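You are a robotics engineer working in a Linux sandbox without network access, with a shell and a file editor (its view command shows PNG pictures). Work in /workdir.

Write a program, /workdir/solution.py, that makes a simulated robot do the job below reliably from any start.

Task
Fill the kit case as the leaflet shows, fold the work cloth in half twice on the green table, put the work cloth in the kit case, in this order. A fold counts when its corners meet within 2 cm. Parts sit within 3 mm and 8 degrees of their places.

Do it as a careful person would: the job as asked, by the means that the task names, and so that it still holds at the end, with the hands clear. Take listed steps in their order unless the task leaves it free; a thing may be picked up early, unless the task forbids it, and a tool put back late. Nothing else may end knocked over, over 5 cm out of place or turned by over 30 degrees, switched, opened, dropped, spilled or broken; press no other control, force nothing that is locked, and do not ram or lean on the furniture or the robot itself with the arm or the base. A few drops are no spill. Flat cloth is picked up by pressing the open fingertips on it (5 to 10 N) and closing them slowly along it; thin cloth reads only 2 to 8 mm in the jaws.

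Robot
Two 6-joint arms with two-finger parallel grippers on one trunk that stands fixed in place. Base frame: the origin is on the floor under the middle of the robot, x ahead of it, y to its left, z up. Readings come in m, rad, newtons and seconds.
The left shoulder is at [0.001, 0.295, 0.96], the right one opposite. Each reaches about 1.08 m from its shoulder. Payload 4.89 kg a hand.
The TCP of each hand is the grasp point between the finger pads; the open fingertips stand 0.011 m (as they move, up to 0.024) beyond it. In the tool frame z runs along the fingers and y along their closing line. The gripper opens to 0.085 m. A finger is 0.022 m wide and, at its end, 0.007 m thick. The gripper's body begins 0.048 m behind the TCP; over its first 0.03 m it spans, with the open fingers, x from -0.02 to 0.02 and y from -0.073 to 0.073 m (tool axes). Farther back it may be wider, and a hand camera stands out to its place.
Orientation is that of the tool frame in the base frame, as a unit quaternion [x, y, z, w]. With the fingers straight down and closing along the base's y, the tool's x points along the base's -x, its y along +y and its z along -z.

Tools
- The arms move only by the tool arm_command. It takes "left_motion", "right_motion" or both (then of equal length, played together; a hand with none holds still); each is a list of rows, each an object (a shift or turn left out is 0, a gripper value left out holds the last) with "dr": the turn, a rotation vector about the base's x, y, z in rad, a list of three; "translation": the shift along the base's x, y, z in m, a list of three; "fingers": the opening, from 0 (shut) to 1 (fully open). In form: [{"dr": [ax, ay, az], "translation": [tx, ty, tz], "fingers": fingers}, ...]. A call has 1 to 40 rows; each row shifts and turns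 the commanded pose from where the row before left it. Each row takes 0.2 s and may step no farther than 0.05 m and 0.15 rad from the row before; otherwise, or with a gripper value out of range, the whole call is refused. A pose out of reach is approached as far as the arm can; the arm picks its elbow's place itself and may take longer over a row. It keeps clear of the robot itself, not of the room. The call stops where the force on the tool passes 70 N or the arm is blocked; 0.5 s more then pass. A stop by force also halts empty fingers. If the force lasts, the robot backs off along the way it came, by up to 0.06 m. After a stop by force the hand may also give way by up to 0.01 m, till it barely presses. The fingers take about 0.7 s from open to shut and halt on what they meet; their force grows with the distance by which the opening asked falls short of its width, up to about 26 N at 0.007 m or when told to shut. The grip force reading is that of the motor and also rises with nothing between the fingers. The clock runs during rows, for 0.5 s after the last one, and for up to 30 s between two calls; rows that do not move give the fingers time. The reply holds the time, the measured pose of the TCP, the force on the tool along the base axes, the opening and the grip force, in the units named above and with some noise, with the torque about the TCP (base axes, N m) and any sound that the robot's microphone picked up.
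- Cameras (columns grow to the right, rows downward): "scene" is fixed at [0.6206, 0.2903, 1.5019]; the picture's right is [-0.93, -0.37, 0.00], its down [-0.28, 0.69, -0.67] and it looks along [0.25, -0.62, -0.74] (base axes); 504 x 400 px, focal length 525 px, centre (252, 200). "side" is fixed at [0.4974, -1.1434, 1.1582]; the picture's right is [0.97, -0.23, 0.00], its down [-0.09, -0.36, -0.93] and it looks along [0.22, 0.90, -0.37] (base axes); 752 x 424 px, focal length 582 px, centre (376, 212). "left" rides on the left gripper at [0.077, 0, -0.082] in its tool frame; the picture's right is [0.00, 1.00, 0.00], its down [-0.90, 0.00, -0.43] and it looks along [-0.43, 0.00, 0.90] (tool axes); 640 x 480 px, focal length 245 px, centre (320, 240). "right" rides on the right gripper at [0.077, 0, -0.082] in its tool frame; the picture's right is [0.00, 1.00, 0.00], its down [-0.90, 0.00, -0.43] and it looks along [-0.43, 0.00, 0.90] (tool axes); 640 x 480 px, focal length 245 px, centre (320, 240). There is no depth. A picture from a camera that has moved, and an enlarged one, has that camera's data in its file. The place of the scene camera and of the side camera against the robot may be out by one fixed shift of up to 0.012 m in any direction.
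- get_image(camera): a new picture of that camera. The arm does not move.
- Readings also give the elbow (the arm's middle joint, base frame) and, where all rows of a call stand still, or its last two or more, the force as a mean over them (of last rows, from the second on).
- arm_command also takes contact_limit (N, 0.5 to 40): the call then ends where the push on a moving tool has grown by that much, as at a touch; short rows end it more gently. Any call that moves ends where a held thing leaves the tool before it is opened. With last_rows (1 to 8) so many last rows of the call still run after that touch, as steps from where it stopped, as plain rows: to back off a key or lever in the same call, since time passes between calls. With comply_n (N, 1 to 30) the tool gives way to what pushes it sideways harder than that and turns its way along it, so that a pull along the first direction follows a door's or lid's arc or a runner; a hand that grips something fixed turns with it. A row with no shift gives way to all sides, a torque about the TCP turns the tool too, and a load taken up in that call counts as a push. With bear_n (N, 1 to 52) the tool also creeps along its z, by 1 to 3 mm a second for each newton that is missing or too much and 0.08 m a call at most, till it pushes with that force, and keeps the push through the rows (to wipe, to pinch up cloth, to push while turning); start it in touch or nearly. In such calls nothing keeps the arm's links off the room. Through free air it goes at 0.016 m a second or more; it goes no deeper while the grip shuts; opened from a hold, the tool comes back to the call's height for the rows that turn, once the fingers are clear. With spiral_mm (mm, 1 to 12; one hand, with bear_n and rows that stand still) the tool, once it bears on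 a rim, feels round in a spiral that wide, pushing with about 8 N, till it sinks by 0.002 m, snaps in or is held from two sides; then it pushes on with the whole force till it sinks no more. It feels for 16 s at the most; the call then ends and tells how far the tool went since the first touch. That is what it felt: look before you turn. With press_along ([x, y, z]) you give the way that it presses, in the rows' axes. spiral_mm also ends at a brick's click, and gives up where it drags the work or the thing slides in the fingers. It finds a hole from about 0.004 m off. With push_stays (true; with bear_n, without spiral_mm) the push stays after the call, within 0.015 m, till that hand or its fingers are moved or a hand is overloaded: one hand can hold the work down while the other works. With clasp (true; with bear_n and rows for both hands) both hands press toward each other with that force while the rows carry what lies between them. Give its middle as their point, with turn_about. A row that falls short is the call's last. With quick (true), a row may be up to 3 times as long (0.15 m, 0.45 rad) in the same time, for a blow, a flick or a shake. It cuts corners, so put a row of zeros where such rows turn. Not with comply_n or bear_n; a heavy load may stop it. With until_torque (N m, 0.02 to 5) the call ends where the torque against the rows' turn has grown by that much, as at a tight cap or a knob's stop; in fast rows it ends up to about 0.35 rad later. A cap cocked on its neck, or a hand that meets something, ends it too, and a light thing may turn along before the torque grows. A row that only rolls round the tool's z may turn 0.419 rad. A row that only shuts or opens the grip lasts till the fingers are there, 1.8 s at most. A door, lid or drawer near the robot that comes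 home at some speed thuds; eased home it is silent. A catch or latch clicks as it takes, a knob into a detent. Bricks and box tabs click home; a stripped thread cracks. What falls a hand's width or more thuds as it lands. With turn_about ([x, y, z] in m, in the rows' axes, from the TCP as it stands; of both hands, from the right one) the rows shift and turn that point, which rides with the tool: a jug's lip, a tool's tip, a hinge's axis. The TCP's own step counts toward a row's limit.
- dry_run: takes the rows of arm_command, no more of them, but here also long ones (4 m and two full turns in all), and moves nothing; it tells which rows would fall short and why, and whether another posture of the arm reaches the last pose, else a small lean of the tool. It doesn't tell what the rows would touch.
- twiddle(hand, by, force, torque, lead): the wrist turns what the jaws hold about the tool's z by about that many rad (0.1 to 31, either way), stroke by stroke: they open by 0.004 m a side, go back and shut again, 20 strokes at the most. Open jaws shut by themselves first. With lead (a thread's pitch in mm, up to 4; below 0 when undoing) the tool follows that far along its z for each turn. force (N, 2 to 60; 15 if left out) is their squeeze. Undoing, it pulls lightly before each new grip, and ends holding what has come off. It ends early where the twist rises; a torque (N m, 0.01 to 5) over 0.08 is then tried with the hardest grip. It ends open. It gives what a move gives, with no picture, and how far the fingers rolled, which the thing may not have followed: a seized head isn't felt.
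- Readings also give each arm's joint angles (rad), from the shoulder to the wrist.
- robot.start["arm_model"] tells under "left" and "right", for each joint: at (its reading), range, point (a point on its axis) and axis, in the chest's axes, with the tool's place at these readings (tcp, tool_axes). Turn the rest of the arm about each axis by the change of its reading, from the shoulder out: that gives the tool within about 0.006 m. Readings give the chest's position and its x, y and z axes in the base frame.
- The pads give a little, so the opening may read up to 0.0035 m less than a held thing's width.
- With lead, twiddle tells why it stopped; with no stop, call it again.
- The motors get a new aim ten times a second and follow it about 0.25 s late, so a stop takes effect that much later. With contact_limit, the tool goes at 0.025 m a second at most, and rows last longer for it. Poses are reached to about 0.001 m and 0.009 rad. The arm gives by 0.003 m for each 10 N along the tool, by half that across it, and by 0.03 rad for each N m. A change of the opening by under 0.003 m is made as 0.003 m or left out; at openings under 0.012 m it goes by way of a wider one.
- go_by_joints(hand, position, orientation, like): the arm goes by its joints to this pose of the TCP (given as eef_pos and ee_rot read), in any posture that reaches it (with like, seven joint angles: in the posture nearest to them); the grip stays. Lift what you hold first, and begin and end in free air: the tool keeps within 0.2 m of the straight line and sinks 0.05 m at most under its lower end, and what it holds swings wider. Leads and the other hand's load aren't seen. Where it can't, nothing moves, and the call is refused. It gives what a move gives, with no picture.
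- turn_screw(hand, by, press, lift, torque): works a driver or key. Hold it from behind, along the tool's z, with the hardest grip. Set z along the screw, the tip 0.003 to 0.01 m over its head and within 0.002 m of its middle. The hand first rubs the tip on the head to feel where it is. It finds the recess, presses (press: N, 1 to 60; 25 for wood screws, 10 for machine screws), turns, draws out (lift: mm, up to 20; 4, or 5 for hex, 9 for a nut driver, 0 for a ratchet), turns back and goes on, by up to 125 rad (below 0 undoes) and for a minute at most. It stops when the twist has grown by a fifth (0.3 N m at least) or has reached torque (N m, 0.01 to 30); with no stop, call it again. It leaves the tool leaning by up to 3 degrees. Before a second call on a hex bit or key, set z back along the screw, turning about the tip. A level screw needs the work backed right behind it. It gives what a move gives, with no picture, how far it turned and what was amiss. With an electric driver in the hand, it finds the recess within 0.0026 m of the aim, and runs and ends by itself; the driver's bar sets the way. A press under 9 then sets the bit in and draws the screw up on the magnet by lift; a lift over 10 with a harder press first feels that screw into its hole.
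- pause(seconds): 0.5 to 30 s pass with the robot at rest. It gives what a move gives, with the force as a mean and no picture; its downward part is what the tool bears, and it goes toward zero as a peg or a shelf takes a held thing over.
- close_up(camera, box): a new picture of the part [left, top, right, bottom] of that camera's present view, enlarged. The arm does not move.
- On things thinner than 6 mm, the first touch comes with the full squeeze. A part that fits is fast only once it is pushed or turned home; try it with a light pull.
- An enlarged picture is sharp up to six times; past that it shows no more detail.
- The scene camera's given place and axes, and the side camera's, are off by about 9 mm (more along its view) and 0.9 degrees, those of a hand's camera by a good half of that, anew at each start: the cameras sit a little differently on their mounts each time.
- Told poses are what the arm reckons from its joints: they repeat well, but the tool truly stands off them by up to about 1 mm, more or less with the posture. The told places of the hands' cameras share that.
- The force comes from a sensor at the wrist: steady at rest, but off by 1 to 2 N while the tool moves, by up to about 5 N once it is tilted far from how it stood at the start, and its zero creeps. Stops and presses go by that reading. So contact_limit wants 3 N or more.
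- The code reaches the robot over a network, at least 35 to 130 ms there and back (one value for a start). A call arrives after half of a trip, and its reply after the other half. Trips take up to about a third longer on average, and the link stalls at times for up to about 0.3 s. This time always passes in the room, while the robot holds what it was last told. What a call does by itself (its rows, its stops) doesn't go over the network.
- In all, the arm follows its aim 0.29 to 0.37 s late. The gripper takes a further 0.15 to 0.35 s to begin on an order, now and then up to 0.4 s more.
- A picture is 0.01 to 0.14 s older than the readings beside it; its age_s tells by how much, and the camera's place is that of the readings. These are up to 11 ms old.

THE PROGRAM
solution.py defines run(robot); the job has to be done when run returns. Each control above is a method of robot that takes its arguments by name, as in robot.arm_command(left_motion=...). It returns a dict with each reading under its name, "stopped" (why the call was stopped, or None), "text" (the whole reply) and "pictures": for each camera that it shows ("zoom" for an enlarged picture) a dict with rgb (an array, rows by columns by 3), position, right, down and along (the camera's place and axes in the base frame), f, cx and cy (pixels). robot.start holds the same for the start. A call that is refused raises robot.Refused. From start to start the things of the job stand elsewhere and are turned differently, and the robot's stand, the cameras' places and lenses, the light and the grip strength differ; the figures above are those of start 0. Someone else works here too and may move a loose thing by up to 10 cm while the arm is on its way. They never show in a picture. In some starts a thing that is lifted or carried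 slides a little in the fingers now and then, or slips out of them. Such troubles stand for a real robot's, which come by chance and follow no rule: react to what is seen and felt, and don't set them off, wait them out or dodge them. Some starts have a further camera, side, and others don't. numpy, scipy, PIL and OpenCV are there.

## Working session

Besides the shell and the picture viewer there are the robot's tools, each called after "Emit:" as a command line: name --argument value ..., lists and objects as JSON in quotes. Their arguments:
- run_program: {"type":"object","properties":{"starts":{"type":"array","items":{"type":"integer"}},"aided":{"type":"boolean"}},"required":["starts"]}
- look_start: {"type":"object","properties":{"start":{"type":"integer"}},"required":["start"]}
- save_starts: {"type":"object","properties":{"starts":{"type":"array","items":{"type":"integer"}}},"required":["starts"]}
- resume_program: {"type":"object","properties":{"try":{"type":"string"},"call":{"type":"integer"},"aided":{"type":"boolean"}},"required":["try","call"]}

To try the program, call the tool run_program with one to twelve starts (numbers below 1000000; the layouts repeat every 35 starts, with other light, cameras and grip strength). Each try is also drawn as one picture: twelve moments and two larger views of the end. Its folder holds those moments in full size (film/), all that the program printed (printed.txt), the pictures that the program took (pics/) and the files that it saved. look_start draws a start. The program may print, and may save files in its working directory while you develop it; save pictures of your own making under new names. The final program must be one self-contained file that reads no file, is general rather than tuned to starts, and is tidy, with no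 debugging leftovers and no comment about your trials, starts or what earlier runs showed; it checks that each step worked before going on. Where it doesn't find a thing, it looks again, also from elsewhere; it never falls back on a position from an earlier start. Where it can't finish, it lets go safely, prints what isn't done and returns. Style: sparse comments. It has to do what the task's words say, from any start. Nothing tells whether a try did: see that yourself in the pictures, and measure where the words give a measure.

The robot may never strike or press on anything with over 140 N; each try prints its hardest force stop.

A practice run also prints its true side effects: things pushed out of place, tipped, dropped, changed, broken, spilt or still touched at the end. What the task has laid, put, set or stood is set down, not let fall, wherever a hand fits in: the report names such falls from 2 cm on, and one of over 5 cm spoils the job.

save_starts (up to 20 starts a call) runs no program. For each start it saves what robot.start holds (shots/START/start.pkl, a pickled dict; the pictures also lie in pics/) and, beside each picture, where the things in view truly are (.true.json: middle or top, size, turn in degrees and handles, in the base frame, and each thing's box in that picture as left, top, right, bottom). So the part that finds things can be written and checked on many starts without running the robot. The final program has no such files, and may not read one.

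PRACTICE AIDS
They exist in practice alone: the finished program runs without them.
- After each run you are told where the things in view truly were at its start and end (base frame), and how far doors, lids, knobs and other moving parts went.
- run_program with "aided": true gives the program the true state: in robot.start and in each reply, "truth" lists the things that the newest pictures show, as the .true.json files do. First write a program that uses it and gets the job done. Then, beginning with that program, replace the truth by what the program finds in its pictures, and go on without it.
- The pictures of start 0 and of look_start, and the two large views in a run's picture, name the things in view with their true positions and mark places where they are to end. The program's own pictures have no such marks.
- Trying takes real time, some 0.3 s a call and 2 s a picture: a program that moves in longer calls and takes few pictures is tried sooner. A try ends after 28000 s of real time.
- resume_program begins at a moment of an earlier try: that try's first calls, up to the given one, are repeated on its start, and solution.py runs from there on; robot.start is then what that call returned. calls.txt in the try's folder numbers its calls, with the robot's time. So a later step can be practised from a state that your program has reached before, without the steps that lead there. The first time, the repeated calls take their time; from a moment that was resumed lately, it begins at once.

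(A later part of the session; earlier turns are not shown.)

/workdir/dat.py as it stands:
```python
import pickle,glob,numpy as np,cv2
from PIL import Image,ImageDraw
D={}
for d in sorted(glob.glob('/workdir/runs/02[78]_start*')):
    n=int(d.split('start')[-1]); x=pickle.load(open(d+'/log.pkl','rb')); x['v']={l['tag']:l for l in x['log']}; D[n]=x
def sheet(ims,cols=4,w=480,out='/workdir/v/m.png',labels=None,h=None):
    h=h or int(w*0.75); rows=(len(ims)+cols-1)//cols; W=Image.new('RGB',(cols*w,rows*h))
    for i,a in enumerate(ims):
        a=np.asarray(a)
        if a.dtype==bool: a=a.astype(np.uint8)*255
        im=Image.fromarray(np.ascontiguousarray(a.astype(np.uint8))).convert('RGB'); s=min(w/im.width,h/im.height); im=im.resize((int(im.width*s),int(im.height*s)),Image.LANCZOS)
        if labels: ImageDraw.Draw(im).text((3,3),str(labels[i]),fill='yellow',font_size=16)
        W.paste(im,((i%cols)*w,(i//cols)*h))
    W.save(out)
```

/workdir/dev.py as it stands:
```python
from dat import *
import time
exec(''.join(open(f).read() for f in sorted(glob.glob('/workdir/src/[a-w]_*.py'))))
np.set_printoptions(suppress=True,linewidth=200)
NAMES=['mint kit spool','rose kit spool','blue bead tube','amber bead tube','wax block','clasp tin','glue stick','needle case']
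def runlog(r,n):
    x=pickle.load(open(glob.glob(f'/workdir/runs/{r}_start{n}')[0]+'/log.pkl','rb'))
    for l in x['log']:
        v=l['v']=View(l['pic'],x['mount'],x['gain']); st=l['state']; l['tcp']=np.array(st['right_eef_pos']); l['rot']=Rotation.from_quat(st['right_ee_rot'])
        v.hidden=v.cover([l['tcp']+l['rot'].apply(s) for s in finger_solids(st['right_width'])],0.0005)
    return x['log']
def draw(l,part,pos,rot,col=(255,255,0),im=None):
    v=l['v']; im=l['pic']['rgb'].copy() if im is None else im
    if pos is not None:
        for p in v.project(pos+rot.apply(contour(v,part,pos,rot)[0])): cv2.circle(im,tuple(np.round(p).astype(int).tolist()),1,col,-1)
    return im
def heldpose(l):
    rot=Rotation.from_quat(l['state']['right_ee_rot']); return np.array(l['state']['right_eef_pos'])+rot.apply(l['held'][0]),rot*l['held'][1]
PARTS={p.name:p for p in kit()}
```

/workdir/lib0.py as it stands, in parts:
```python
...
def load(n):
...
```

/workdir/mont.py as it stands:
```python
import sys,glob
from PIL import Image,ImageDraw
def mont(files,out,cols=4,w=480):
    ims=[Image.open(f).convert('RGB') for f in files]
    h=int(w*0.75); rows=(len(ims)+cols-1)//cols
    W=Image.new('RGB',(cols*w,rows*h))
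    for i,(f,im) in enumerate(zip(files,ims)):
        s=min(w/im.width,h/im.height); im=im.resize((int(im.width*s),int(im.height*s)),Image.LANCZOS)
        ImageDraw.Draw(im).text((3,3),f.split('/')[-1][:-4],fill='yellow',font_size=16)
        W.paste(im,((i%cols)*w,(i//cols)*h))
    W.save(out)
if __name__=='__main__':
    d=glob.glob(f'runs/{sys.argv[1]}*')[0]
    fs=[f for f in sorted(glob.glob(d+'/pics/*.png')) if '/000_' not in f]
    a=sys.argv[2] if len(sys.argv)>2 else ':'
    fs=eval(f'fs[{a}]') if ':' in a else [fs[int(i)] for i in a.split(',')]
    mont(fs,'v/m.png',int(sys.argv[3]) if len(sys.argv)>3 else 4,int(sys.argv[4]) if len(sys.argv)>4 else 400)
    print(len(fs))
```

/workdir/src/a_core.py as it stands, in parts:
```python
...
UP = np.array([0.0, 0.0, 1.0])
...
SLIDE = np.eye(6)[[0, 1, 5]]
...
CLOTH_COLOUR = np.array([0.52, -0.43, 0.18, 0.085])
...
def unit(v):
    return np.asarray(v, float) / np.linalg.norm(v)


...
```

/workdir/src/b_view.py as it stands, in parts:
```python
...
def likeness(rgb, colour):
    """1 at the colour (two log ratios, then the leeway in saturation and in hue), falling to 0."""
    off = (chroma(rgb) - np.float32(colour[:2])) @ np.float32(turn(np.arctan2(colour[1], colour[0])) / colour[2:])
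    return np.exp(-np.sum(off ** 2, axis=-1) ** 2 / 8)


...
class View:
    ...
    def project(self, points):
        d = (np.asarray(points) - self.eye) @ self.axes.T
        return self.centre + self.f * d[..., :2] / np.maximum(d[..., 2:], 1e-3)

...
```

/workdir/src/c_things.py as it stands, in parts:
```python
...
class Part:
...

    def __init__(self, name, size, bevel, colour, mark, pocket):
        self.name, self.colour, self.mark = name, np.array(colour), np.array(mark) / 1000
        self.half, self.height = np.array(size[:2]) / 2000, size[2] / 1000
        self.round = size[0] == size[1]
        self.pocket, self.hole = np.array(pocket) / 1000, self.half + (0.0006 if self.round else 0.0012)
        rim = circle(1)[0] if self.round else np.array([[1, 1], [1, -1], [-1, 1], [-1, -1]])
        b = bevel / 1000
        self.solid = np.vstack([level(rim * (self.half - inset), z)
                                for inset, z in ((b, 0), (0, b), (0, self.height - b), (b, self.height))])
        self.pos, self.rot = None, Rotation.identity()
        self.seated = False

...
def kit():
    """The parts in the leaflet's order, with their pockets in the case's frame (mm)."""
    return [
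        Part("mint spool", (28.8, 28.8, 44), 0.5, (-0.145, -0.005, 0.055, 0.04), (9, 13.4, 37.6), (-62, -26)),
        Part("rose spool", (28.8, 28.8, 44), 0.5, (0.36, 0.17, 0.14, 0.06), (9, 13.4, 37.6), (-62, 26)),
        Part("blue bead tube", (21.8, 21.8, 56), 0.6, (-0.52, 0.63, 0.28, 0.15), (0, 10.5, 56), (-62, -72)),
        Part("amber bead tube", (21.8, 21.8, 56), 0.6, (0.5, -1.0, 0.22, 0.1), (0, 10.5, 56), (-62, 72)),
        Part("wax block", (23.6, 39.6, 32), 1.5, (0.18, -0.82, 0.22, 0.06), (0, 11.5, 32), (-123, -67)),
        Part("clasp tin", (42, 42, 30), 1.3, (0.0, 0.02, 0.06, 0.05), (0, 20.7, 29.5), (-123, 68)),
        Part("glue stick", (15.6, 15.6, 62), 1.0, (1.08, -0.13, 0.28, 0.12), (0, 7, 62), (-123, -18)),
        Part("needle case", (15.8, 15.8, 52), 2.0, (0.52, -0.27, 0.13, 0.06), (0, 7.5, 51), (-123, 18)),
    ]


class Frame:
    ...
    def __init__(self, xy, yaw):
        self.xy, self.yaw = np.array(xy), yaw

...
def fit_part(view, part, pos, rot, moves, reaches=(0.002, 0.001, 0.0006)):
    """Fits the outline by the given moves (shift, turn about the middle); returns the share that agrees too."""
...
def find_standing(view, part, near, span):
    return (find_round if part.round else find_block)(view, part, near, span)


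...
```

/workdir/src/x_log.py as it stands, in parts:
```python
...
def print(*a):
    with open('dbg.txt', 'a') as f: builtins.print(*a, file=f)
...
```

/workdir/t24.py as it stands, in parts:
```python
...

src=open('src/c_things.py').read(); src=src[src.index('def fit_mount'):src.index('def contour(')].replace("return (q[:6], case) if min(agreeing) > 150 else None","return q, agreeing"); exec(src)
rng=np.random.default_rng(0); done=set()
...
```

Emit:
run_program --starts '[63,64,66,67,69,70,89,85,71,72]' --aided true

```text
start 63: the program ran to its end; ended at 420 s after 285 calls; force stops 0; side effects: none; picture: runs/055_start63/film.png
truly, at the start (base frame, m): kit case middle [0.789, -0.205, 0.755], turned -90.0 degrees; amber bead tube middle [0.778, -0.032, 0.772], turned -85.0 degrees; rose kit spool middle [0.714, -0.037, 0.766], turned -85.0 degrees; mint kit spool middle [0.773, 0.033, 0.766], turned -85.0 degrees; blue bead tube middle [0.709, 0.028, 0.772], turned -85.0 degrees; clasp tin middle [0.642, -0.042, 0.759], turned -85.0 degrees; needle case middle [0.836, -0.028, 0.77], turned -85.0 degrees; glue stick middle [0.83, 0.038, 0.775], turned -85.0 degrees; wax block middle [0.637, 0.025, 0.76], turned 5.0 degrees; work cloth middle [0.784, -0.49, 0.741], its own corners [[0.67, -0.337, 0.741], [0.632, -0.594, 0.741], [0.891, -0.636, 0.741], [0.929, -0.379, 0.741]], 100% lying open; green table top [0.9, -0.045, 0.74], turned -90.0 degrees; kit case top [0.853, -0.205, 0.746], turned -90.0 degrees; goods tray middle [0.729, -0.003, 0.746], turned -85.0 degrees
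truly, at the end (base frame, m): kit case middle [0.791, -0.202, 0.755], turned -90.0 degrees; amber bead tube middle [0.729, -0.129, 0.774], turned -90.0 degrees; rose kit spool middle [0.729, -0.175, 0.768], turned -91.0 degrees; mint kit spool middle [0.729, -0.227, 0.768], turned -90.0 degrees; blue bead tube middle [0.729, -0.273, 0.774], turned -91.0 degrees; clasp tin middle [0.669, -0.133, 0.761], turned -91.0 degrees; needle case middle [0.668, -0.183, 0.772], turned -90.0 degrees; glue stick middle [0.668, -0.219, 0.777], turned -90.0 degrees; wax block middle [0.668, -0.268, 0.762], turned -90.0 degrees; work cloth middle [0.855, -0.204, 0.751], its own corners [[0.789, -0.264, 0.747], [0.791, -0.262, 0.752], [0.791, -0.263, 0.751], [0.797, -0.266, 0.748]], 27% lying open; green table top [0.9, -0.045, 0.74], turned -90.0 degrees; kit case top [0.855, -0.202, 0.746], turned -90.0 degrees; kit leaflet middle [1.092, -0.233, 0.873], turned -87.0 degrees; goods tray middle [0.729, -0.003, 0.746], turned -85.0 degrees; teal t-shirt middle [0.757, 0.317, 0.762], its own corners (two of the hem, then the upper outer ends) [[0.706, 0.31, 0.745], [0.725, 0.319, 0.742], [0.795, 0.26, 0.741], [0.673, 0.395, 0.741]], the middle of its top edge [0.805, 0.361, 0.742], 23% lying open

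start 64: the program ran to its end; ended at 482 s after 294 calls; force stops 0; side effects: none; picture: runs/055_start64/film.png
truly, at the start (base frame, m): kit case middle [0.76, -0.301, 0.755], turned -93.0 degrees; amber bead tube middle [0.82, -0.13, 0.772], turned -88.0 degrees; rose kit spool middle [0.756, -0.133, 0.766], turned -88.0 degrees; mint kit spool middle [0.818, -0.064, 0.766], turned -88.0 degrees; blue bead tube middle [0.754, -0.067, 0.772], turned -88.0 degrees; clasp tin middle [0.684, -0.134, 0.759], turned -88.0 degrees; needle case middle [0.878, -0.128, 0.77], turned -88.0 degrees; glue stick middle [0.876, -0.062, 0.775], turned -88.0 degrees; wax block middle [0.682, -0.067, 0.76], turned 2.0 degrees; work cloth middle [0.806, -0.573, 0.741], its own corners [[0.673, -0.436, 0.741], [0.669, -0.697, 0.741], [0.931, -0.705, 0.741], [0.936, -0.445, 0.741]], 100% lying open; green table top [0.9, -0.145, 0.74], turned -90.0 degrees; kit case top [0.824, -0.304, 0.746], turned -93.0 degrees; teal t-shirt middle [0.757, 0.217, 0.762], its own corners (two of the hem, then the upper outer ends) [[0.706, 0.21, 0.745], [0.725, 0.219, 0.742], [0.795, 0.16, 0.741], [0.673, 0.295, 0.741]], the middle of its top edge [0.805, 0.261, 0.742], 23% lying open; goods tray middle [0.773, -0.099, 0.746], turned -88.0 degrees; calculator middle [0.45, -0.88, 0.81], turned 174.0 degrees
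truly, at the end (base frame, m): kit case middle [0.765, -0.298, 0.755], turned -93.0 degrees; amber bead tube middle [0.708, -0.223, 0.774], turned -93.0 degrees; rose kit spool middle [0.705, -0.269, 0.768], turned -93.0 degrees; mint kit spool middle [0.702, -0.32, 0.768], turned -93.0 degrees; blue bead tube middle [0.7, -0.367, 0.774], turned -93.0 degrees; clasp tin middle [0.647, -0.224, 0.761], turned -94.0 degrees; needle case middle [0.644, -0.274, 0.772], turned -93.0 degrees; glue stick middle [0.642, -0.309, 0.777], turned -94.0 degrees; wax block middle [0.639, -0.358, 0.762], turned -93.0 degrees; work cloth middle [0.83, -0.302, 0.751], its own corners [[0.76, -0.359, 0.747], [0.76, -0.354, 0.752], [0.763, -0.358, 0.751], [0.767, -0.36, 0.749]], 27% lying open; green table top [0.9, -0.145, 0.74], turned -90.0 degrees; kit case top [0.829, -0.302, 0.746], turned -93.0 degrees; kit leaflet middle [1.089, -0.324, 0.873], turned -89.0 degrees; goods tray middle [0.773, -0.099, 0.746], turned -88.0 degrees; teal t-shirt middle [0.757, 0.217, 0.762], its own corners (two of the hem, then the upper outer ends) [[0.706, 0.21, 0.745], [0.725, 0.219, 0.742], [0.795, 0.16, 0.741], [0.673, 0.295, 0.741]], the middle of its top edge [0.805, 0.261, 0.742], 23% lying open

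start 66: the program ran to its end; ended at 442 s after 292 calls; force stops 0; side effects: none; picture: runs/055_start66/film.png
truly, at the start (base frame, m): kit case middle [0.788, -0.238, 0.755], turned -90.0 degrees; amber bead tube middle [0.818, -0.082, 0.772], turned -93.0 degrees; rose kit spool middle [0.754, -0.079, 0.766], turned -93.0 degrees; mint kit spool middle [0.821, -0.016, 0.766], turned -93.0 degrees; blue bead tube middle [0.757, -0.013, 0.772], turned -93.0 degrees; clasp tin middle [0.682, -0.074, 0.759], turned -93.0 degrees; needle case middle [0.876, -0.085, 0.77], turned -93.0 degrees; glue stick middle [0.879, -0.019, 0.775], turned -93.0 degrees; wax block middle [0.685, -0.007, 0.76], turned -3.0 degrees; work cloth middle [0.793, -0.529, 0.741], its own corners [[0.634, -0.423, 0.741], [0.684, -0.679, 0.741], [0.942, -0.631, 0.741], [0.892, -0.376, 0.741]], 100% lying open; green table top [0.9, -0.095, 0.74], turned -90.0 degrees; kit case top [0.852, -0.238, 0.746], turned -90.0 degrees; goods tray middle [0.773, -0.047, 0.746], turned -93.0 degrees; teal t-shirt middle [0.757, 0.267, 0.762], its own corners (two of the hem, then the upper outer ends) [[0.706, 0.26, 0.745], [0.725, 0.269, 0.742], [0.795, 0.21, 0.741], [0.673, 0.345, 0.741]], the middle of its top edge [0.805, 0.311, 0.742], 23% lying open
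truly, at the end (base frame, m): kit case middle [0.789, -0.234, 0.755], turned -91.0 degrees; amber bead tube middle [0.728, -0.161, 0.774], turned -90.0 degrees; rose kit spool middle [0.728, -0.208, 0.768], turned -90.0 degrees; mint kit spool middle [0.727, -0.259, 0.768], turned -90.0 degrees; blue bead tube middle [0.727, -0.305, 0.774], turned -91.0 degrees; clasp tin middle [0.667, -0.165, 0.761], turned -91.0 degrees; needle case middle [0.667, -0.214, 0.772], turned -90.0 degrees; glue stick middle [0.666, -0.251, 0.777], turned -89.0 degrees; wax block middle [0.666, -0.3, 0.762], turned -90.0 degrees; work cloth middle [0.854, -0.231, 0.752], its own corners [[0.792, -0.296, 0.747], [0.793, -0.287, 0.752], [0.791, -0.295, 0.751], [0.796, -0.295, 0.749]], 28% lying open; green table top [0.9, -0.095, 0.74], turned -90.0 degrees; kit case top [0.853, -0.235, 0.746], turned -91.0 degrees; kit leaflet middle [1.103, -0.163, 0.873], turned -87.0 degrees; goods tray middle [0.773, -0.047, 0.746], turned -93.0 degrees; teal t-shirt middle [0.757, 0.267, 0.762], its own corners (two of the hem, then the upper outer ends) [[0.706, 0.26, 0.745], [0.725, 0.269, 0.742], [0.795, 0.21, 0.741], [0.673, 0.345, 0.741]], the middle of its top edge [0.805, 0.311, 0.742], 23% lying open

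start 67: the program ran to its end; ended at 466 s after 287 calls; force stops 0; side effects: none; picture: runs/055_start67/film.png
truly, at the start (base frame, m): kit case middle [0.785, -0.151, 0.755], turned -93.0 degrees; amber bead tube middle [0.799, 0.02, 0.772], turned -90.0 degrees; rose kit spool middle [0.735, 0.02, 0.766], turned -90.0 degrees; mint kit spool middle [0.799, 0.086, 0.766], turned -90.0 degrees; blue bead tube middle [0.735, 0.086, 0.772], turned -90.0 degrees; clasp tin middle [0.663, 0.022, 0.759], turned -90.0 degrees; needle case middle [0.857, 0.02, 0.77], turned -90.0 degrees; glue stick middle [0.857, 0.086, 0.775], turned -90.0 degrees; wax block middle [0.663, 0.089, 0.76], turned 0.0 degrees; work cloth middle [0.793, -0.432, 0.741], its own corners [[0.634, -0.325, 0.741], [0.683, -0.581, 0.741], [0.942, -0.535, 0.741], [0.893, -0.28, 0.741]], 100% lying open; green table top [0.9, 0.005, 0.74], turned -90.0 degrees; kit case top [0.848, -0.155, 0.746], turned -93.0 degrees; goods tray middle [0.753, 0.053, 0.746], turned -90.0 degrees; calculator middle [0.45, -0.73, 0.81], turned 174.0 degrees
truly, at the end (base frame, m): kit case middle [0.786, -0.148, 0.755], turned -93.0 degrees; amber bead tube middle [0.728, -0.073, 0.774], turned -93.0 degrees; rose kit spool middle [0.726, -0.119, 0.768], turned -94.0 degrees; mint kit spool middle [0.723, -0.171, 0.768], turned -92.0 degrees; blue bead tube middle [0.72, -0.216, 0.774], turned -96.0 degrees; clasp tin middle [0.668, -0.073, 0.761], turned -93.0 degrees; needle case middle [0.665, -0.124, 0.772], turned -93.0 degrees; glue stick middle [0.662, -0.159, 0.777], turned -104.0 degrees; wax block middle [0.659, -0.209, 0.762], turned -92.0 degrees; work cloth middle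 [0.845, -0.15, 0.751], its own corners [[0.776, -0.205, 0.747], [0.78, -0.206, 0.752], [0.779, -0.207, 0.751], [0.783, -0.207, 0.749]], 26% lying open; green table top [0.9, 0.005, 0.74], turned -90.0 degrees; kit case top [0.85, -0.152, 0.746], turned -93.0 degrees; kit leaflet middle [1.108, -0.166, 0.873], turned -89.0 degrees; goods tray middle [0.753, 0.053, 0.746], turned -90.0 degrees; teal t-shirt middle [0.757, 0.367, 0.762], its own corners (two of the hem, then the upper outer ends) [[0.706, 0.36, 0.745], [0.725, 0.369, 0.742], [0.795, 0.31, 0.741], [0.673, 0.445, 0.741]], the middle of its top edge [0.805, 0.411, 0.742], 23% lying open

start 69: the program ran to its end; ended at 427 s after 292 calls; force stops 0; side effects: none; picture: runs/055_start69/film.png
truly, at the start (base frame, m): kit case middle [0.808, -0.263, 0.755], turned -94.0 degrees; amber bead tube middle [0.867, -0.084, 0.772], turned -90.0 degrees; rose kit spool middle [0.803, -0.083, 0.766], turned -90.0 degrees; mint kit spool middle [0.868, -0.018, 0.766], turned -90.0 degrees; blue bead tube middle [0.804, -0.017, 0.772], turned -90.0 degrees; clasp tin middle [0.731, -0.082, 0.759], turned -90.0 degrees; needle case middle [0.925, -0.084, 0.77], turned -90.0 degrees; glue stick middle [0.926, -0.018, 0.775], turned -90.0 degrees; wax block middle [0.732, -0.015, 0.76], turned 0.0 degrees; work cloth middle [0.78, -0.555, 0.741], its own corners [[0.647, -0.418, 0.741], [0.643, -0.679, 0.741], [0.906, -0.686, 0.741], [0.909, -0.426, 0.741]], 100% lying open; green table top [0.95, -0.095, 0.74], turned -90.0 degrees; kit case top [0.872, -0.268, 0.746], turned -94.0 degrees; calculator middle [0.5, -0.83, 0.81], turned 174.0 degrees; goods tray middle [0.822, -0.051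, 0.746], turned -90.0 degrees; order card middle [0.32, -0.82, 0.8], turned 176.0 degrees; rubber stamp middle [0.53, -0.95, 0.839], turned -172.0 degrees
truly, at the end (base frame, m): kit case middle [0.805, -0.262, 0.755], turned -94.0 degrees; amber bead tube middle [0.748, -0.186, 0.774], turned -94.0 degrees; rose kit spool middle [0.746, -0.232, 0.768], turned -94.0 degrees; mint kit spool middle [0.742, -0.283, 0.768], turned -94.0 degrees; blue bead tube middle [0.739, -0.329, 0.774], turned -94.0 degrees; clasp tin middle [0.688, -0.187, 0.761], turned -93.0 degrees; needle case middle [0.684, -0.236, 0.772], turned -94.0 degrees; glue stick middle [0.682, -0.271, 0.777], turned -94.0 degrees; wax block middle [0.678, -0.321, 0.762], turned -93.0 degrees; work cloth middle [0.87, -0.266, 0.751], its own corners [[0.802, -0.326, 0.747], [0.8, -0.317, 0.752], [0.802, -0.319, 0.751], [0.81, -0.327, 0.749]], 26% lying open; green table top [0.95, -0.095, 0.74], turned -90.0 degrees; kit case top [0.869, -0.266, 0.746], turned -94.0 degrees; kit leaflet middle [1.094, -0.187, 0.873], turned -89.0 degrees; goods tray middle [0.822, -0.051, 0.746], turned -90.0 degrees

start 70: the program ran to its end; ended at 482 s after 296 calls; force stops 0; side effects: none; picture: runs/055_start70/film.png
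truly, at the start (base frame, m): kit case middle [0.79, -0.303, 0.755], turned -85.0 degrees; amber bead tube middle [0.814, -0.135, 0.772], turned -90.0 degrees; rose kit spool middle [0.75, -0.135, 0.766], turned -90.0 degrees; mint kit spool middle [0.815, -0.069, 0.766], turned -90.0 degrees; blue bead tube middle [0.751, -0.069, 0.772], turned -90.0 degrees; clasp tin middle [0.678, -0.133, 0.759], turned -90.0 degrees; needle case middle [0.872, -0.135, 0.77], turned -90.0 degrees; glue stick middle [0.873, -0.069, 0.775], turned -90.0 degrees; wax block middle [0.679, -0.066, 0.76], turned 0.0 degrees; work cloth middle [0.831, -0.6, 0.741], its own corners [[0.685, -0.477, 0.741], [0.706, -0.736, 0.741], [0.968, -0.719, 0.741], [0.947, -0.46, 0.741]], 100% lying open; green table top [0.9, -0.145, 0.74], turned -90.0 degrees; kit case top [0.854, -0.297, 0.746], turned -85.0 degrees; goods tray middle [0.769, -0.102, 0.746], turned -90.0 degrees; teal t-shirt middle [0.757, 0.217, 0.762], its own corners (two of the hem, then the upper outer ends) [[0.706, 0.21, 0.745], [0.725, 0.219, 0.742], [0.795, 0.16, 0.741], [0.673, 0.295, 0.741]], the middle of its top edge [0.805, 0.261, 0.742], 23% lying open
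truly, at the end (base frame, m): kit case middle [0.795, -0.303, 0.755], turned -85.0 degrees; amber bead tube middle [0.727, -0.236, 0.774], turned -85.0 degrees; rose kit spool middle [0.731, -0.283, 0.768], turned -85.0 degrees; mint kit spool middle [0.736, -0.334, 0.768], turned -85.0 degrees; blue bead tube middle [0.74, -0.38, 0.774], turned -85.0 degrees; clasp tin middle [0.667, -0.247, 0.761], turned -85.0 degrees; needle case middle [0.671, -0.296, 0.772], turned -85.0 degrees; glue stick middle [0.674, -0.332, 0.777], turned -85.0 degrees; wax block middle [0.679, -0.381, 0.762], turned -85.0 degrees; work cloth middle [0.858, -0.294, 0.753], its own corners [[0.8, -0.356, 0.747], [0.802, -0.362, 0.751], [0.807, -0.364, 0.75], [0.807, -0.359, 0.748]], 26% lying open; green table top [0.9, -0.145, 0.74], turned -90.0 degrees; kit case top [0.859, -0.297, 0.746], turned -85.0 degrees; kit leaflet middle [1.09, -0.18, 0.873], turned -91.0 degrees; goods tray middle [0.769, -0.102, 0.746], turned -90.0 degrees; teal t-shirt middle [0.757, 0.217, 0.762], its own corners (two of the hem, then the upper outer ends) [[0.706, 0.21, 0.745], [0.725, 0.219, 0.742], [0.795, 0.16, 0.741], [0.673, 0.295, 0.741]], the middle of its top edge [0.805, 0.261, 0.742], 23% lying open

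start 89: the program ran to its end; ended at 443 s after 303 calls; force stops 0; side effects: none; picture: runs/055_start89/film.png
truly, at the start (base frame, m): kit case middle [0.753, -0.299, 0.755], turned -93.0 degrees; amber bead tube middle [0.801, -0.133, 0.772], turned -90.0 degrees; rose kit spool middle [0.737, -0.133, 0.766], turned -90.0 degrees; mint kit spool middle [0.801, -0.067, 0.766], turned -90.0 degrees; blue bead tube middle [0.737, -0.067, 0.772], turned -90.0 degrees; clasp tin middle [0.665, -0.132, 0.759], turned -90.0 degrees; needle case middle [0.859, -0.133, 0.77], turned -90.0 degrees; glue stick middle [0.859, -0.067, 0.775], turned -90.0 degrees; wax block middle [0.665, -0.065, 0.76], turned 0.0 degrees; work cloth middle [0.83, -0.582, 0.741], its own corners [[0.673, -0.473, 0.741], [0.718, -0.73, 0.741], [0.977, -0.687, 0.741], [0.932, -0.431, 0.741]], 100% lying open; green table top [0.9, -0.145, 0.74], turned -90.0 degrees; kit case top [0.817, -0.301, 0.746], turned -93.0 degrees; goods tray middle [0.755, -0.1, 0.746], turned -90.0 degrees; teal t-shirt middle [0.757, 0.217, 0.762], its own corners (two of the hem, then the upper outer ends) [[0.706, 0.21, 0.745], [0.725, 0.219, 0.742], [0.795, 0.16, 0.741], [0.673, 0.295, 0.741]], the middle of its top edge [0.805, 0.261, 0.742], 23% lying open; calculator middle [0.45, -0.88, 0.81], turned 174.0 degrees
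truly, at the end (base frame, m): kit case middle [0.752, -0.296, 0.755], turned -92.0 degrees; amber bead tube middle [0.694, -0.221, 0.774], turned -93.0 degrees; rose kit spool middle [0.692, -0.268, 0.768], turned -93.0 degrees; mint kit spool middle [0.689, -0.319, 0.768], turned -93.0 degrees; blue bead tube middle [0.687, -0.365, 0.774], turned -93.0 degrees; clasp tin middle [0.633, -0.223, 0.761], turned -93.0 degrees; needle case middle [0.63, -0.273, 0.772], turned -93.0 degrees; glue stick middle [0.629, -0.309, 0.777], turned -93.0 degrees; wax block middle [0.627, -0.358, 0.762], turned -92.0 degrees; work cloth middle [0.816, -0.298, 0.751], its own corners [[0.749, -0.356, 0.747], [0.75, -0.354, 0.752], [0.75, -0.357, 0.751], [0.755, -0.357, 0.749]], 27% lying open; green table top [0.9, -0.145, 0.74], turned -90.0 degrees; kit case top [0.816, -0.299, 0.746], turned -92.0 degrees; kit leaflet middle [1.062, -0.201, 0.873], turned -92.0 degrees; goods tray middle [0.755, -0.1, 0.746], turned -90.0 degrees; teal t-shirt middle [0.757, 0.217, 0.762], its own corners (two of the hem, then the upper outer ends) [[0.706, 0.21, 0.745], [0.725, 0.219, 0.742], [0.795, 0.16, 0.741], [0.673, 0.295, 0.741]], the middle of its top edge [0.805, 0.261, 0.742], 23% lying open

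start 85: the program ran to its end; ended at 446 s after 287 calls; force stops 0; side effects: none; picture: runs/055_start85/film.png
truly, at the start (base frame, m): kit case middle [0.775, -0.151, 0.755], turned -95.0 degrees; amber bead tube middle [0.835, 0.022, 0.772], turned -88.0 degrees; rose kit spool middle [0.771, 0.02, 0.766], turned -88.0 degrees; mint kit spool middle [0.833, 0.088, 0.766], turned -88.0 degrees; blue bead tube middle [0.769, 0.086, 0.772], turned -88.0 degrees; clasp tin middle [0.699, 0.019, 0.759], turned -88.0 degrees; needle case middle [0.893, 0.024, 0.77], turned -88.0 degrees; glue stick middle [0.891, 0.09, 0.775], turned -88.0 degrees; wax block middle [0.697, 0.086, 0.76], turned 2.0 degrees; work cloth middle [0.766, -0.431, 0.741], its own corners [[0.633, -0.295, 0.741], [0.629, -0.555, 0.741], [0.892, -0.563, 0.741], [0.896, -0.302, 0.741]], 100% lying open; green table top [0.9, 0.005, 0.74], turned -90.0 degrees; kit case top [0.839, -0.157, 0.746], turned -95.0 degrees; goods tray middle [0.788, 0.054, 0.746], turned -88.0 degrees; teal t-shirt middle [0.757, 0.367, 0.762], its own corners (two of the hem, then the upper outer ends) [[0.706, 0.36, 0.745], [0.725, 0.369, 0.742], [0.795, 0.31, 0.741], [0.673, 0.445, 0.741]], the middle of its top edge [0.805, 0.411, 0.742], 23% lying open; calculator middle [0.45, -0.73, 0.81], turned 174.0 degrees
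truly, at the end (base frame, m): kit case middle [0.775, -0.147, 0.755], turned -96.0 degrees; amber bead tube middle [0.721, -0.069, 0.774], turned -96.0 degrees; rose kit spool middle [0.717, -0.115, 0.768], turned -95.0 degrees; mint kit spool middle [0.712, -0.167, 0.768], turned -94.0 degrees; blue bead tube middle [0.707, -0.212, 0.774], turned -95.0 degrees; clasp tin middle [0.66, -0.067, 0.761], turned -95.0 degrees; needle case middle [0.655, -0.117, 0.772], turned -95.0 degrees; glue stick middle [0.651, -0.153, 0.777], turned -95.0 degrees; wax block middle [0.646, -0.202, 0.762], turned 84.0 degrees; work cloth middle [0.838, -0.151, 0.751], its own corners [[0.767, -0.207, 0.747], [0.77, -0.199, 0.752], [0.769, -0.206, 0.751], [0.772, -0.207, 0.749]], 27% lying open; green table top [0.9, 0.005, 0.74], turned -90.0 degrees; kit case top [0.839, -0.154, 0.746], turned -96.0 degrees; kit leaflet middle [1.104, -0.084, 0.873], turned -93.0 degrees; goods tray middle [0.788, 0.054, 0.746], turned -88.0 degrees; teal t-shirt middle [0.757, 0.367, 0.762], its own corners (two of the hem, then the upper outer ends) [[0.706, 0.36, 0.745], [0.725, 0.369, 0.742], [0.795, 0.31, 0.741], [0.673, 0.445, 0.741]], the middle of its top edge [0.805, 0.411, 0.742], 23% lying open

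start 71: the program ran to its end; ended at 461 s after 296 calls; force stops 0; side effects: none; picture: runs/055_start71/film.png
truly, at the start (base frame, m): kit case middle [0.78, -0.268, 0.755], turned -96.0 degrees; amber bead tube middle [0.797, -0.079, 0.772], turned -85.0 degrees; rose kit spool middle [0.733, -0.084, 0.766], turned -85.0 degrees; mint kit spool middle [0.791, -0.013, 0.766], turned -85.0 degrees; blue bead tube middle [0.728, -0.018, 0.772], turned -85.0 degrees; clasp tin middle [0.661, -0.089, 0.759], turned -85.0 degrees; needle case middle [0.855, -0.074, 0.77], turned -85.0 degrees; glue stick middle [0.849, -0.008, 0.775], turned -85.0 degrees; wax block middle [0.656, -0.022, 0.76], turned 5.0 degrees; work cloth middle [0.752, -0.542, 0.741], its own corners [[0.64, -0.387, 0.741], [0.598, -0.644, 0.741], [0.857, -0.69, 0.741], [0.898, -0.433, 0.741]], 100% lying open; green table top [0.9, -0.095, 0.74], turned -90.0 degrees; kit case top [0.844, -0.275, 0.746], turned -96.0 degrees; goods tray middle [0.748, -0.05, 0.746], turned -85.0 degrees
truly, at the end (base frame, m): kit case middle [0.784, -0.267, 0.755], turned -98.0 degrees; amber bead tube middle [0.733, -0.186, 0.774], turned -101.0 degrees; rose kit spool middle [0.726, -0.232, 0.768], turned -98.0 degrees; mint kit spool middle [0.719, -0.284, 0.768], turned -99.0 degrees; blue bead tube middle [0.713, -0.329, 0.774], turned -98.0 degrees; clasp tin middle [0.672, -0.182, 0.761], turned -98.0 degrees; needle case middle [0.665, -0.232, 0.772], turned -98.0 degrees; glue stick middle [0.66, -0.267, 0.777], turned -98.0 degrees; wax block middle [0.653, -0.315, 0.762], turned 82.0 degrees; work cloth middle [0.845, -0.274, 0.751], its own corners [[0.774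, -0.327, 0.747], [0.777, -0.322, 0.752], [0.774, -0.327, 0.751], [0.779, -0.328, 0.748]], 26% lying open; green table top [0.9, -0.095, 0.74], turned -90.0 degrees; kit case top [0.847, -0.276, 0.746], turned -98.0 degrees; kit leaflet middle [1.122, -0.22, 0.873], turned -90.0 degrees; goods tray middle [0.748, -0.05, 0.746], turned -85.0 degrees; teal t-shirt middle [0.757, 0.267, 0.762], its own corners (two of the hem, then the upper outer ends) [[0.706, 0.26, 0.745], [0.725, 0.269, 0.742], [0.795, 0.21, 0.741], [0.673, 0.345, 0.741]], the middle of its top edge [0.805, 0.311, 0.742], 23% lying open

start 72: the program ran to its end; ended at 471 s after 318 calls; force stops 0; side effects: none; picture: runs/055_start72/film.png
truly, at the start (base frame, m): kit case middle [0.787, -0.156, 0.755], turned -85.0 degrees; amber bead tube middle [0.833, 0.021, 0.772], turned -89.0 degrees; rose kit spool middle [0.769, 0.02, 0.766], turned -89.0 degrees; mint kit spool middle [0.831, 0.087, 0.766], turned -89.0 degrees; blue bead tube middle [0.767, 0.086, 0.772], turned -89.0 degrees; clasp tin middle [0.697, 0.019, 0.759], turned -89.0 degrees; needle case middle [0.891, 0.023, 0.77], turned -89.0 degrees; glue stick middle [0.889, 0.089, 0.775], turned -89.0 degrees; wax block middle [0.695, 0.086, 0.76], turned 1.0 degrees; work cloth middle [0.732, -0.448, 0.741], its own corners [[0.61, -0.301, 0.741], [0.585, -0.56, 0.741], [0.846, -0.589, 0.741], [0.871, -0.33, 0.741]], 100% lying open; green table top [0.9, 0.005, 0.74], turned -90.0 degrees; kit case top [0.851, -0.15, 0.746], turned -85.0 degrees; goods tray middle [0.786, 0.053, 0.746], turned -89.0 degrees; teal t-shirt middle [0.758, 0.367, 0.762], its own corners (two of the hem, then the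 upper outer ends) [[0.706, 0.36, 0.745], [0.725, 0.368, 0.742], [0.795, 0.309, 0.741], [0.673, 0.445, 0.741]], the middle of its top edge [0.805, 0.411, 0.742], 23% lying open
truly, at the end (base frame, m): kit case middle [0.704, -0.134, 0.755], turned -84.0 degrees; amber bead tube middle [0.636, -0.068, 0.774], turned -84.0 degrees; rose kit spool middle [0.64, -0.115, 0.768], turned -84.0 degrees; mint kit spool middle [0.646, -0.166, 0.768], turned -84.0 degrees; blue bead tube middle [0.65, -0.211, 0.774], turned -84.0 degrees; clasp tin middle [0.576, -0.079, 0.761], turned -85.0 degrees; needle case middle [0.581, -0.128, 0.772], turned -84.0 degrees; glue stick middle [0.583, -0.164, 0.777], turned -84.0 degrees; wax block middle [0.589, -0.212, 0.762], turned -84.0 degrees; work cloth middle [0.768, -0.125, 0.752], its own corners [[0.707, -0.191, 0.747], [0.71, -0.186, 0.752], [0.709, -0.192, 0.751], [0.711, -0.191, 0.749]], 27% lying open; green table top [0.9, 0.005, 0.74], turned -90.0 degrees; kit case top [0.768, -0.128, 0.746], turned -84.0 degrees; goods tray middle [0.786, 0.053, 0.746], turned -89.0 degrees; kit leaflet middle [1.077, -0.095, 0.873], turned -93.0 degrees; teal t-shirt middle [0.758, 0.367, 0.762], its own corners (two of the hem, then the upper outer ends) [[0.706, 0.36, 0.745], [0.725, 0.368, 0.742], [0.795, 0.309, 0.741], [0.673, 0.445, 0.741]], the middle of its top edge [0.805, 0.411, 0.742], 23% lying open
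```

```bash
cd /workdir; cat > sm.py <<'E'
import sys,glob,re
for d in sorted(glob.glob(f'runs/{sys.argv[1]}_start*'),key=lambda d:int(d.split('start')[-1])):
    out=[]; cur=''
    for l in open(d+'/dbg.txt'):
        s=re.sub(r' +',' ',l.strip()).replace('. ',' ').replace('[ ','[').replace('.]',']').replace('RES ','')
        if not l.startswith((' ','RES','NOTE')): cur=s.split(' [')[0]
        n=[float(x) for x in re.findall(r'-?\d+\.?\d*',s)]
        if s.startswith('fold1'): out.append(s.split(' mid')[0])
        elif s.startswith('fold2'): out.append(s.split(' mid')[0])
        elif s.startswith('end max'): out.append(s.split(' z')[0])
        elif s.startswith('parts'):
            if max(map(abs,n))>2: out.append(s)
        elif s.startswith('see'): continue
        elif 'False' in s or 'TROUBLE' in s or 'Leaving' in s or ('stop:' in s and 'touch' not in s and 'sank' not in s) or s.startswith('case') and max(map(abs,n[:2]))>8 or s.startswith('held') and len(n)>5 and (max(map(abs,n[1:4]))>5 or n[4]>3): out.append(f'<{cur}: {s[:100]}>')
    print(d.split('start')[-1],' | '.join(out))
E
python3 sm.py 055
```

```text
63 fold1 L [-8 0] R [1 2] | fold2 [-0 -1] max 9.0 | end max 8.0 centre [1 -1]
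64 fold1 L [-8 -0] R [0 0] | fold2 [-0 -0] max 8.0 | end max 10.0 centre [3 1]
66 fold1 L [-4 -1] R [2 -0] | fold2 [1 -0] max 6.0 | end max 10.0 centre [4 4]
67 fold1 L [-6 1] R [2 1] | fold2 [2 0] max 7.0 | end max 8.0 centre [-3 3]
69 fold1 L [-8 -1] R [-0 1] | fold2 [-0 -4] max 9.0 | end max 14.0 centre [3 1]
70 fold1 L [-9 -0] R [0 2] | fold2 [0 -0] max 9.0 | end max 11.0 centre [0 4]
71 <clasp tin: held 0.25 [-1 -0.7 5.3] tilt 0 w 42.0> | fold1 L [-5 0] R [3 -0] | fold2 [0 -1] max 7.0 | end max 8.0 centre [1 2]
72 fold1 L [-3 -2] R [1 -1] | fold2 [3 2] max 7.0 | end max 8.0 centre [0 2]
85 fold1 L [-5 -0] R [2 0] | fold2 [2 3] max 9.0 | end max 10.0 centre [1 2]
89 fold1 L [-5 -1] R [1 -0] | <first_fold: NOTE unmoved False> | fold2 [2 0] max 6.0 | end max 7.0 centre [2 1]
```

```bash
cd /workdir; sed -n '/^glue/,/^needle/p' runs/055_start67/dbg.txt | cut -c1-220; sed -n '/^first_fold/,/^second/p' runs/055_start89/dbg.txt | grep -v truth | cut -c1-200; python3 - <<'E'
from dev import *
L=runlog('055',67)
for l in L:
    if 'glue' in l['tag']: print(l['n'],l['tag'],l['T']['glue stick']['centre'],l['T']['glue stick']['yaw'],l['T']['glue stick']['tilt'])
import re
E
for r in 054 055; do for d in runs/${r}_start*; do python3 - $d <<'E'
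import pickle,sys
T=pickle.load(open(sys.argv[1]+'/log.pkl','rb'))['log'][-1]['T']
c=T['kit case']['yaw']
print(sys.argv[1][-7:],[int((T[n]['yaw']-c+90)%180-90) for n in ['mint kit spool','rose kit spool','blue bead tube','amber bead tube','wax block','clasp tin','glue stick','needle case']])
E
done; done
```

```text
glue stick [160]
   spot 0.03 True [-2.  -2.1  0. ] tilt 0
   confirm True [-2.4 -2.6  0. ] tilt 0 share 0.72
  pick True w 16.0 [ 6.   0.  48.7] [45.  0. 12.] 45
   case True [0.1 0.2] -0.37
   held 0.25 [-2.6 -2.1 -0.3] tilt 0 w 15.5
   [178] stop: touch [0.8 0.2 0.5] 
   [180] stop: stopped in row 4 (right hand): it sank and bears again, or is held from two sides; the commanded pose is now the measured one [0.8 0.  0.6] ['the right tool went since the first touch: [-0.0023, -0.0013, -
   seat True [-1.9 -1.2 -0. ] [0.8 0.  0.6] calls 6
   case True [-0.3 -0.5] -0.28
   sits True [-1.2 -0.9  0. ] 0.5 [-0.7 -1.7  0. ] tilt 0
  place True
needle case [184]
first_fold [216]
   stance [ 0.603 -0.539] 0 lean 35 0 0.105 edges [ 0.568 -0.746]
   [220] stop: touch [-0.3  0.   2.2] 
   see [225] [ 0.651 -0.541] 0.9 size [163.5 257.5] area 428 False pred [47.7 -1.2] 0.9
   follow True [ 0.603 -0.539] 0.1
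   follow True [ 0.603 -0.54 ] 0.2
NOTE hands [[2.9, 92.5], [-0.7, -102.7]] bias 2.5 0.102
   [233] stop: touch [0.2 0.2 1. ] 
   [234] stop: touch [-0.1 -0.9  1.9] 
   pinch [235] True [(1.9, 6.4, 7.5), (1.9, 7.2, 1.1)]
   see [243] [ 0.626 -0.545] 89.1 size [258.5 114. ] area 232 False pred [ 8.  -5.2] -1.1
RES fold1 L [-5. -1.] R [ 1. -0.] mid [43.  1.] size [258. 114.] 232
NOTE unmoved False
   see [249] [ 0.626 -0.545] 89.1 size [259.5 114. ] area 297 False pred [0.  0.2] 0.0
   [253] stop: touch [-0.2 -0.7  2.6] 
   see [258] [ 0.759 -0.573] 88.4 size [257.6 128.9] area 328 True pred [-9.   1.2] -1.6
second_fold [258]
163 pick glue stick [0.857, 0.086, 0.775] -90.0 0
167 pick glue stick [0.857, 0.086, 0.775] -90.0 0
171 place glue stick [0.663, -0.159, 0.853] -104.0 0
174 place glue stick [0.664, -0.159, 0.813] -104.0 0
184 place glue stick [0.662, -0.159, 0.777] -104.0 0
start48 [0, -1, -1, -5, 0, 0, 0, 0]
start50 [0, 0, 0, 1, 0, 0, 1, -1]
start51 [0, 0, 0, 0, 0, 0, 0, 1]
start52 [1, 1, 0, 0, 1, 0, -1, 0]
start54 [0, 0, 0, 0, 0, 1, 0, 3]
start56 [1, 0, 1, 0, 1, 0, 1, 2]
start57 [1, 1, -5, -3, 1, -3, 0, 1]
start58 [0, -1, 0, 0, -1, 0, 0, 0]
start59 [0, 0, 1, 0, 0, 0, 0, 0]
start60 [0, 0, 0, 0, 0, 1, 1, 0]
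start61 [0, -1, -1, -1, -1, -1, 0, 0]
start62 [1, 0, 1, 2, 1, 1, 0, 1]
start63 [0, -1, -1, 0, 0, -1, 0, 0]
start64 [0, 0, 0, 0, 0, -1, -1, 0]
start66 [1, 1, 0, 1, 1, 0, 2, 1]
start67 [1, -1, -3, 0, 1, 0, -11, 0]
start69 [0, 0, 0, 0, 1, 1, 0, 0]
start70 [0, 0, 0, 0, 0, 0, 0, 0]
start71 [-1, 0, 0, -3, 0, 0, 0, 0]
start72 [0, 0, 0, 0, 0, -1, 0, 0]
start85 [2, 1, 1, 0, 0, 1, 1, 1]
start89 [-1, -1, -1, -1, 0, -1, -1, -1]
```

```bash
cd /workdir; cat > t32.py <<'E'
from dev import *
from mont import mont
from PIL import Image
fs=[]
for r,n in (('055',67),('054',51),('054',58)):
  for l in runlog(r,n):
    if l['tag']=='pick glue stick':
        p=PARTS['glue stick']; t=np.array(l['T']['glue stick']['centre'])-UP*p.height/2
        sc,pos,rot=find_standing(l['v'],p,t,0.03)
        pos2,_,sh=fit_part(l['v'],p,t,rot,SLIDE[:2])
        print(n,l['n'],round(sc,2),((pos-t)*1e3).round(1),'from truth',((pos2-t)*1e3).round(1),round(sh,2))
        im=draw(l,p,t,rot,(0,255,0)); im=draw(l,p,pos,rot,(0,0,255),im)
        c=l['v'].project(t+UP*0.031).astype(int); im=np.pad(im,((200,200),(200,200),(0,0)))[c[1]+50:c[1]+350,c[0]:c[0]+400]
        f=f"v/p{n}_{l['n']}.png"; Image.fromarray(im).save(f); fs.append(f)
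mont(fs,'v/m.png',3,520)
E
python3 t32.py
```

```text
67 163 0.67 [-2.  -2.1  0. ] from truth [-1.9 -2.1  0. ] 0.65
67 167 0.33 [-2.4 -2.6  0. ] from truth [-1.4 -1.6  0. ] 0.6
51 161 0.68 [-1.6 -3.1  0. ] from truth [-0.8 -2.4  0. ] 0.42
51 165 0.29 [-15.4 -18.8   0. ] from truth [-1.2 -2.9  0. ] 0.62
58 161 0.61 [-1.9 -2.6  0. ] from truth [-0.5 -0.4  0. ] 0.51
58 165 0.46 [-2.1 -3.   0. ] from truth [-0.3 -0.8  0. ] 0.49
```

View /workdir/v/m.png

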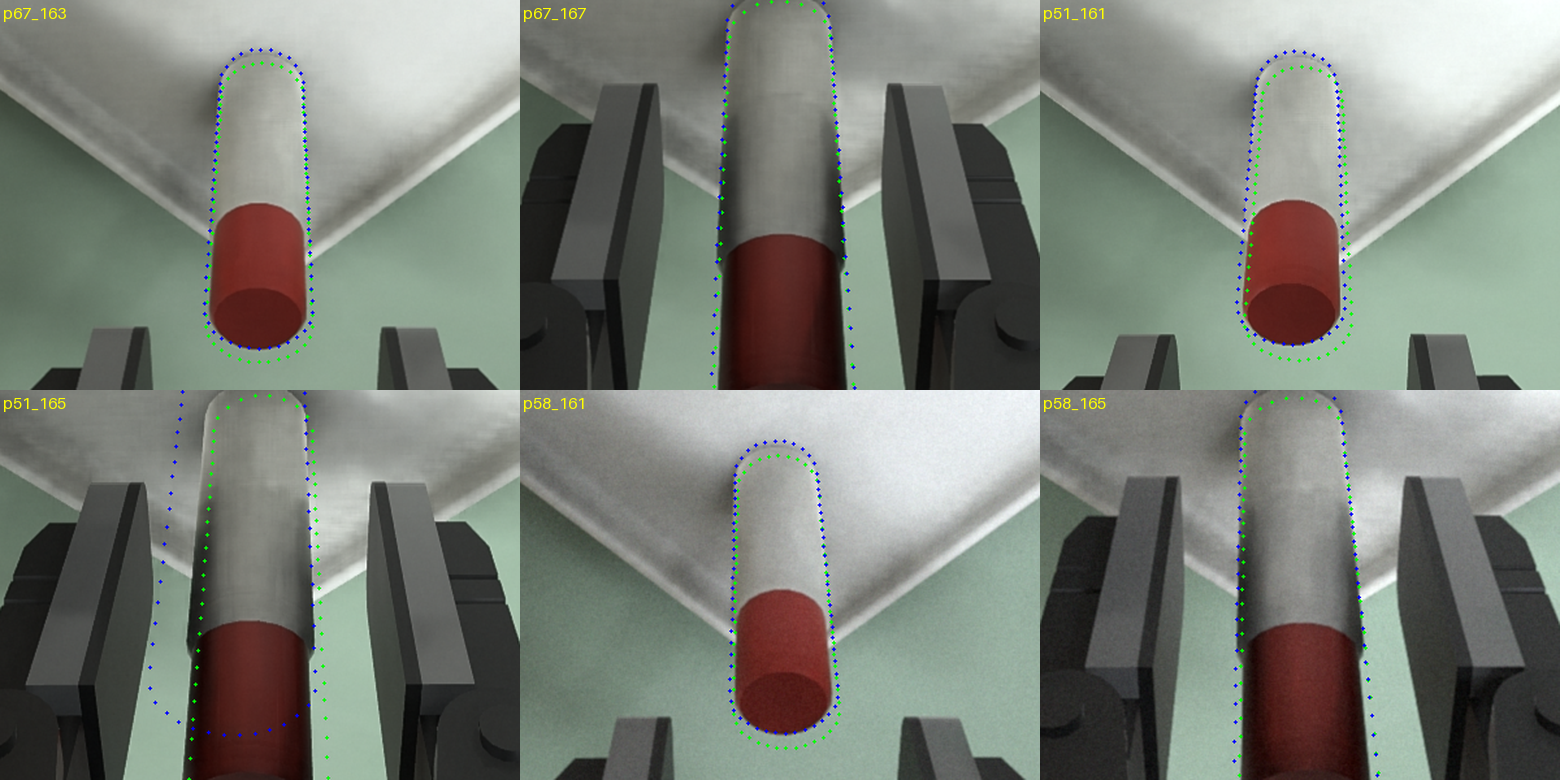

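```bash
cd /workdir; cat > t33.py <<'E'
from dev import *
import os
R={}
for d in sorted(glob.glob('runs/05[45]_start*')):
  r,n=d[5:8],int(d.split('start')[1]); last={}
  for l in runlog(r,n):
    if l['tag'].startswith('pick'):
        name=l['tag'][5:]; p=PARTS[name]; T=l['T'][NAMES[list(PARTS).index(name)]]; t=np.array(T['centre'])-UP*p.height/2
        if not p.round or l['pic']['f']<300: continue
        if l['tcp'][2]>0.83:
            sc,pos,rot=find_standing(l['v'],p,t,0.03); k='spot'
            if pos is None: continue
        elif name in last:
            pos,rot,sc=fit_part(l['v'],p,last[name],Rotation.identity(),SLIDE[:2]); k='conf'
        last[name]=pos
        x=l['rot'].apply([1,0,0]); x=unit(x[:2]); e=(pos-t)[:2]*1e3
        R.setdefault((name,k),[]).append((e@x,e@[-x[1],x[0]],sc))
for k in sorted(R):
    a=np.array(R[k]); print(k,len(a),'along',np.percentile(a[:,0],[0,50,100]).round(1),'across',np.percentile(a[:,1],[0,50,100]).round(1),'score',np.percentile(a[:,2],[0,50]).round(2))
E
python3 t33.py; python3 - <<'E'
def rep(a,b):
    global s
    assert s.count(a)==1,a
    s=s.replace(a,b)
p='src/c_things.py'; s=open(p).read()
rep("def __init__(self, name, size, bevel, colour, mark, pocket):","def __init__(self, name, size, bevel, colour, mark, pocket, taper=None):")
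rep('''        b = bevel / 1000
''','''        b, shoulder = bevel / 1000, self.height - (taper or bevel) / 1000
''')
rep("(0, self.height - b), (b, self.height)","(0, shoulder), (b, self.height)")
rep("(0, 7, 62), (-123, -18))","(0, 7, 62), (-123, -18), taper=16)")
open(p,'w').write(s)
E
python3 t33.py | grep glue
```

```text
('amber bead tube', 'conf') 22 along [-0.9  1.5  2.6] across [-1.2  0.   1.4] score [0.61 0.72]
('amber bead tube', 'spot') 22 along [-1.   1.3  2.5] across [-1.3  0.3  1.5] score [0.31 0.72]
('blue bead tube', 'conf') 22 along [-0.7  1.3  2.4] across [-1.2 -0.2  1.4] score [0.62 0.74]
('blue bead tube', 'spot') 22 along [-0.9  1.2  2.3] across [-1.  -0.1  1.5] score [0.82 0.92]
('clasp tin', 'conf') 23 along [-1.   1.   2.7] across [-1.1  0.1  1.4] score [0.78 0.86]
('clasp tin', 'spot') 23 along [-1.3  0.9  2.4] across [-1.3  0.1  1.3] score [0.78 0.85]
('glue stick', 'conf') 22 along [0.2 2.2 4.8] across [-1.2  0.2  2. ] score [0.6  0.67]
('glue stick', 'spot') 23 along [0.  1.7 3.4] across [-1.5  0.2  2.1] score [0.58 0.68]
('mint spool', 'conf') 22 along [-1.6  0.5  2.1] across [-1.3  0.2  1.2] score [0.75 0.84]
('mint spool', 'spot') 23 along [-1.8  0.4  1.7] across [-1.2  0.2  1.3] score [0.49 0.61]
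('needle case', 'conf') 22 along [-0.9  1.   2.9] across [-1.2  0.3  1.4] score [0.74 0.78]
('needle case', 'spot') 23 along [-0.5  0.9  2.8] across [-1.7  0.3  1.3] score [0.26 0.72]
('rose spool', 'conf') 22 along [-1.8  0.5  1.8] across [-1.3  0.1  1.9] score [0.78 0.86]
('rose spool', 'spot') 24 along [-1.5  0.4 25.9] across [-1.3  0.2  5.2] score [0.08 0.61]
('glue stick', 'conf') 22 along [0.2 2.2 4. ] across [-1.2  0.2  2. ] score [0.62 0.73]
('glue stick', 'spot') 23 along [0.  1.5 3.5] across [-1.5  0.2  2.1] score [0.68 0.79]
```

```bash
cd /workdir; cat > t34.py <<'E'
from dev import *
from mont import mont
from PIL import Image
fs=[]
for r,n,k in (('055',89,243),('055',89,249),('054',50,267)):
  for l in runlog(r,n):
    if l['n']==k:
        f=f"v/p{n}_{l['n']}.png"; Image.fromarray(l['v'].rgb.astype(np.uint8)).save(f); fs.append(f)
        f=f"v/q{n}_{l['n']}.png"; Image.fromarray((255*likeness(l['v'].rgb,CLOTH_COLOUR)).astype(np.uint8)).save(f); fs.append(f)
mont(fs,'v/m.png',3,500)
E
python3 t34.py
```

```text
(no output)
```

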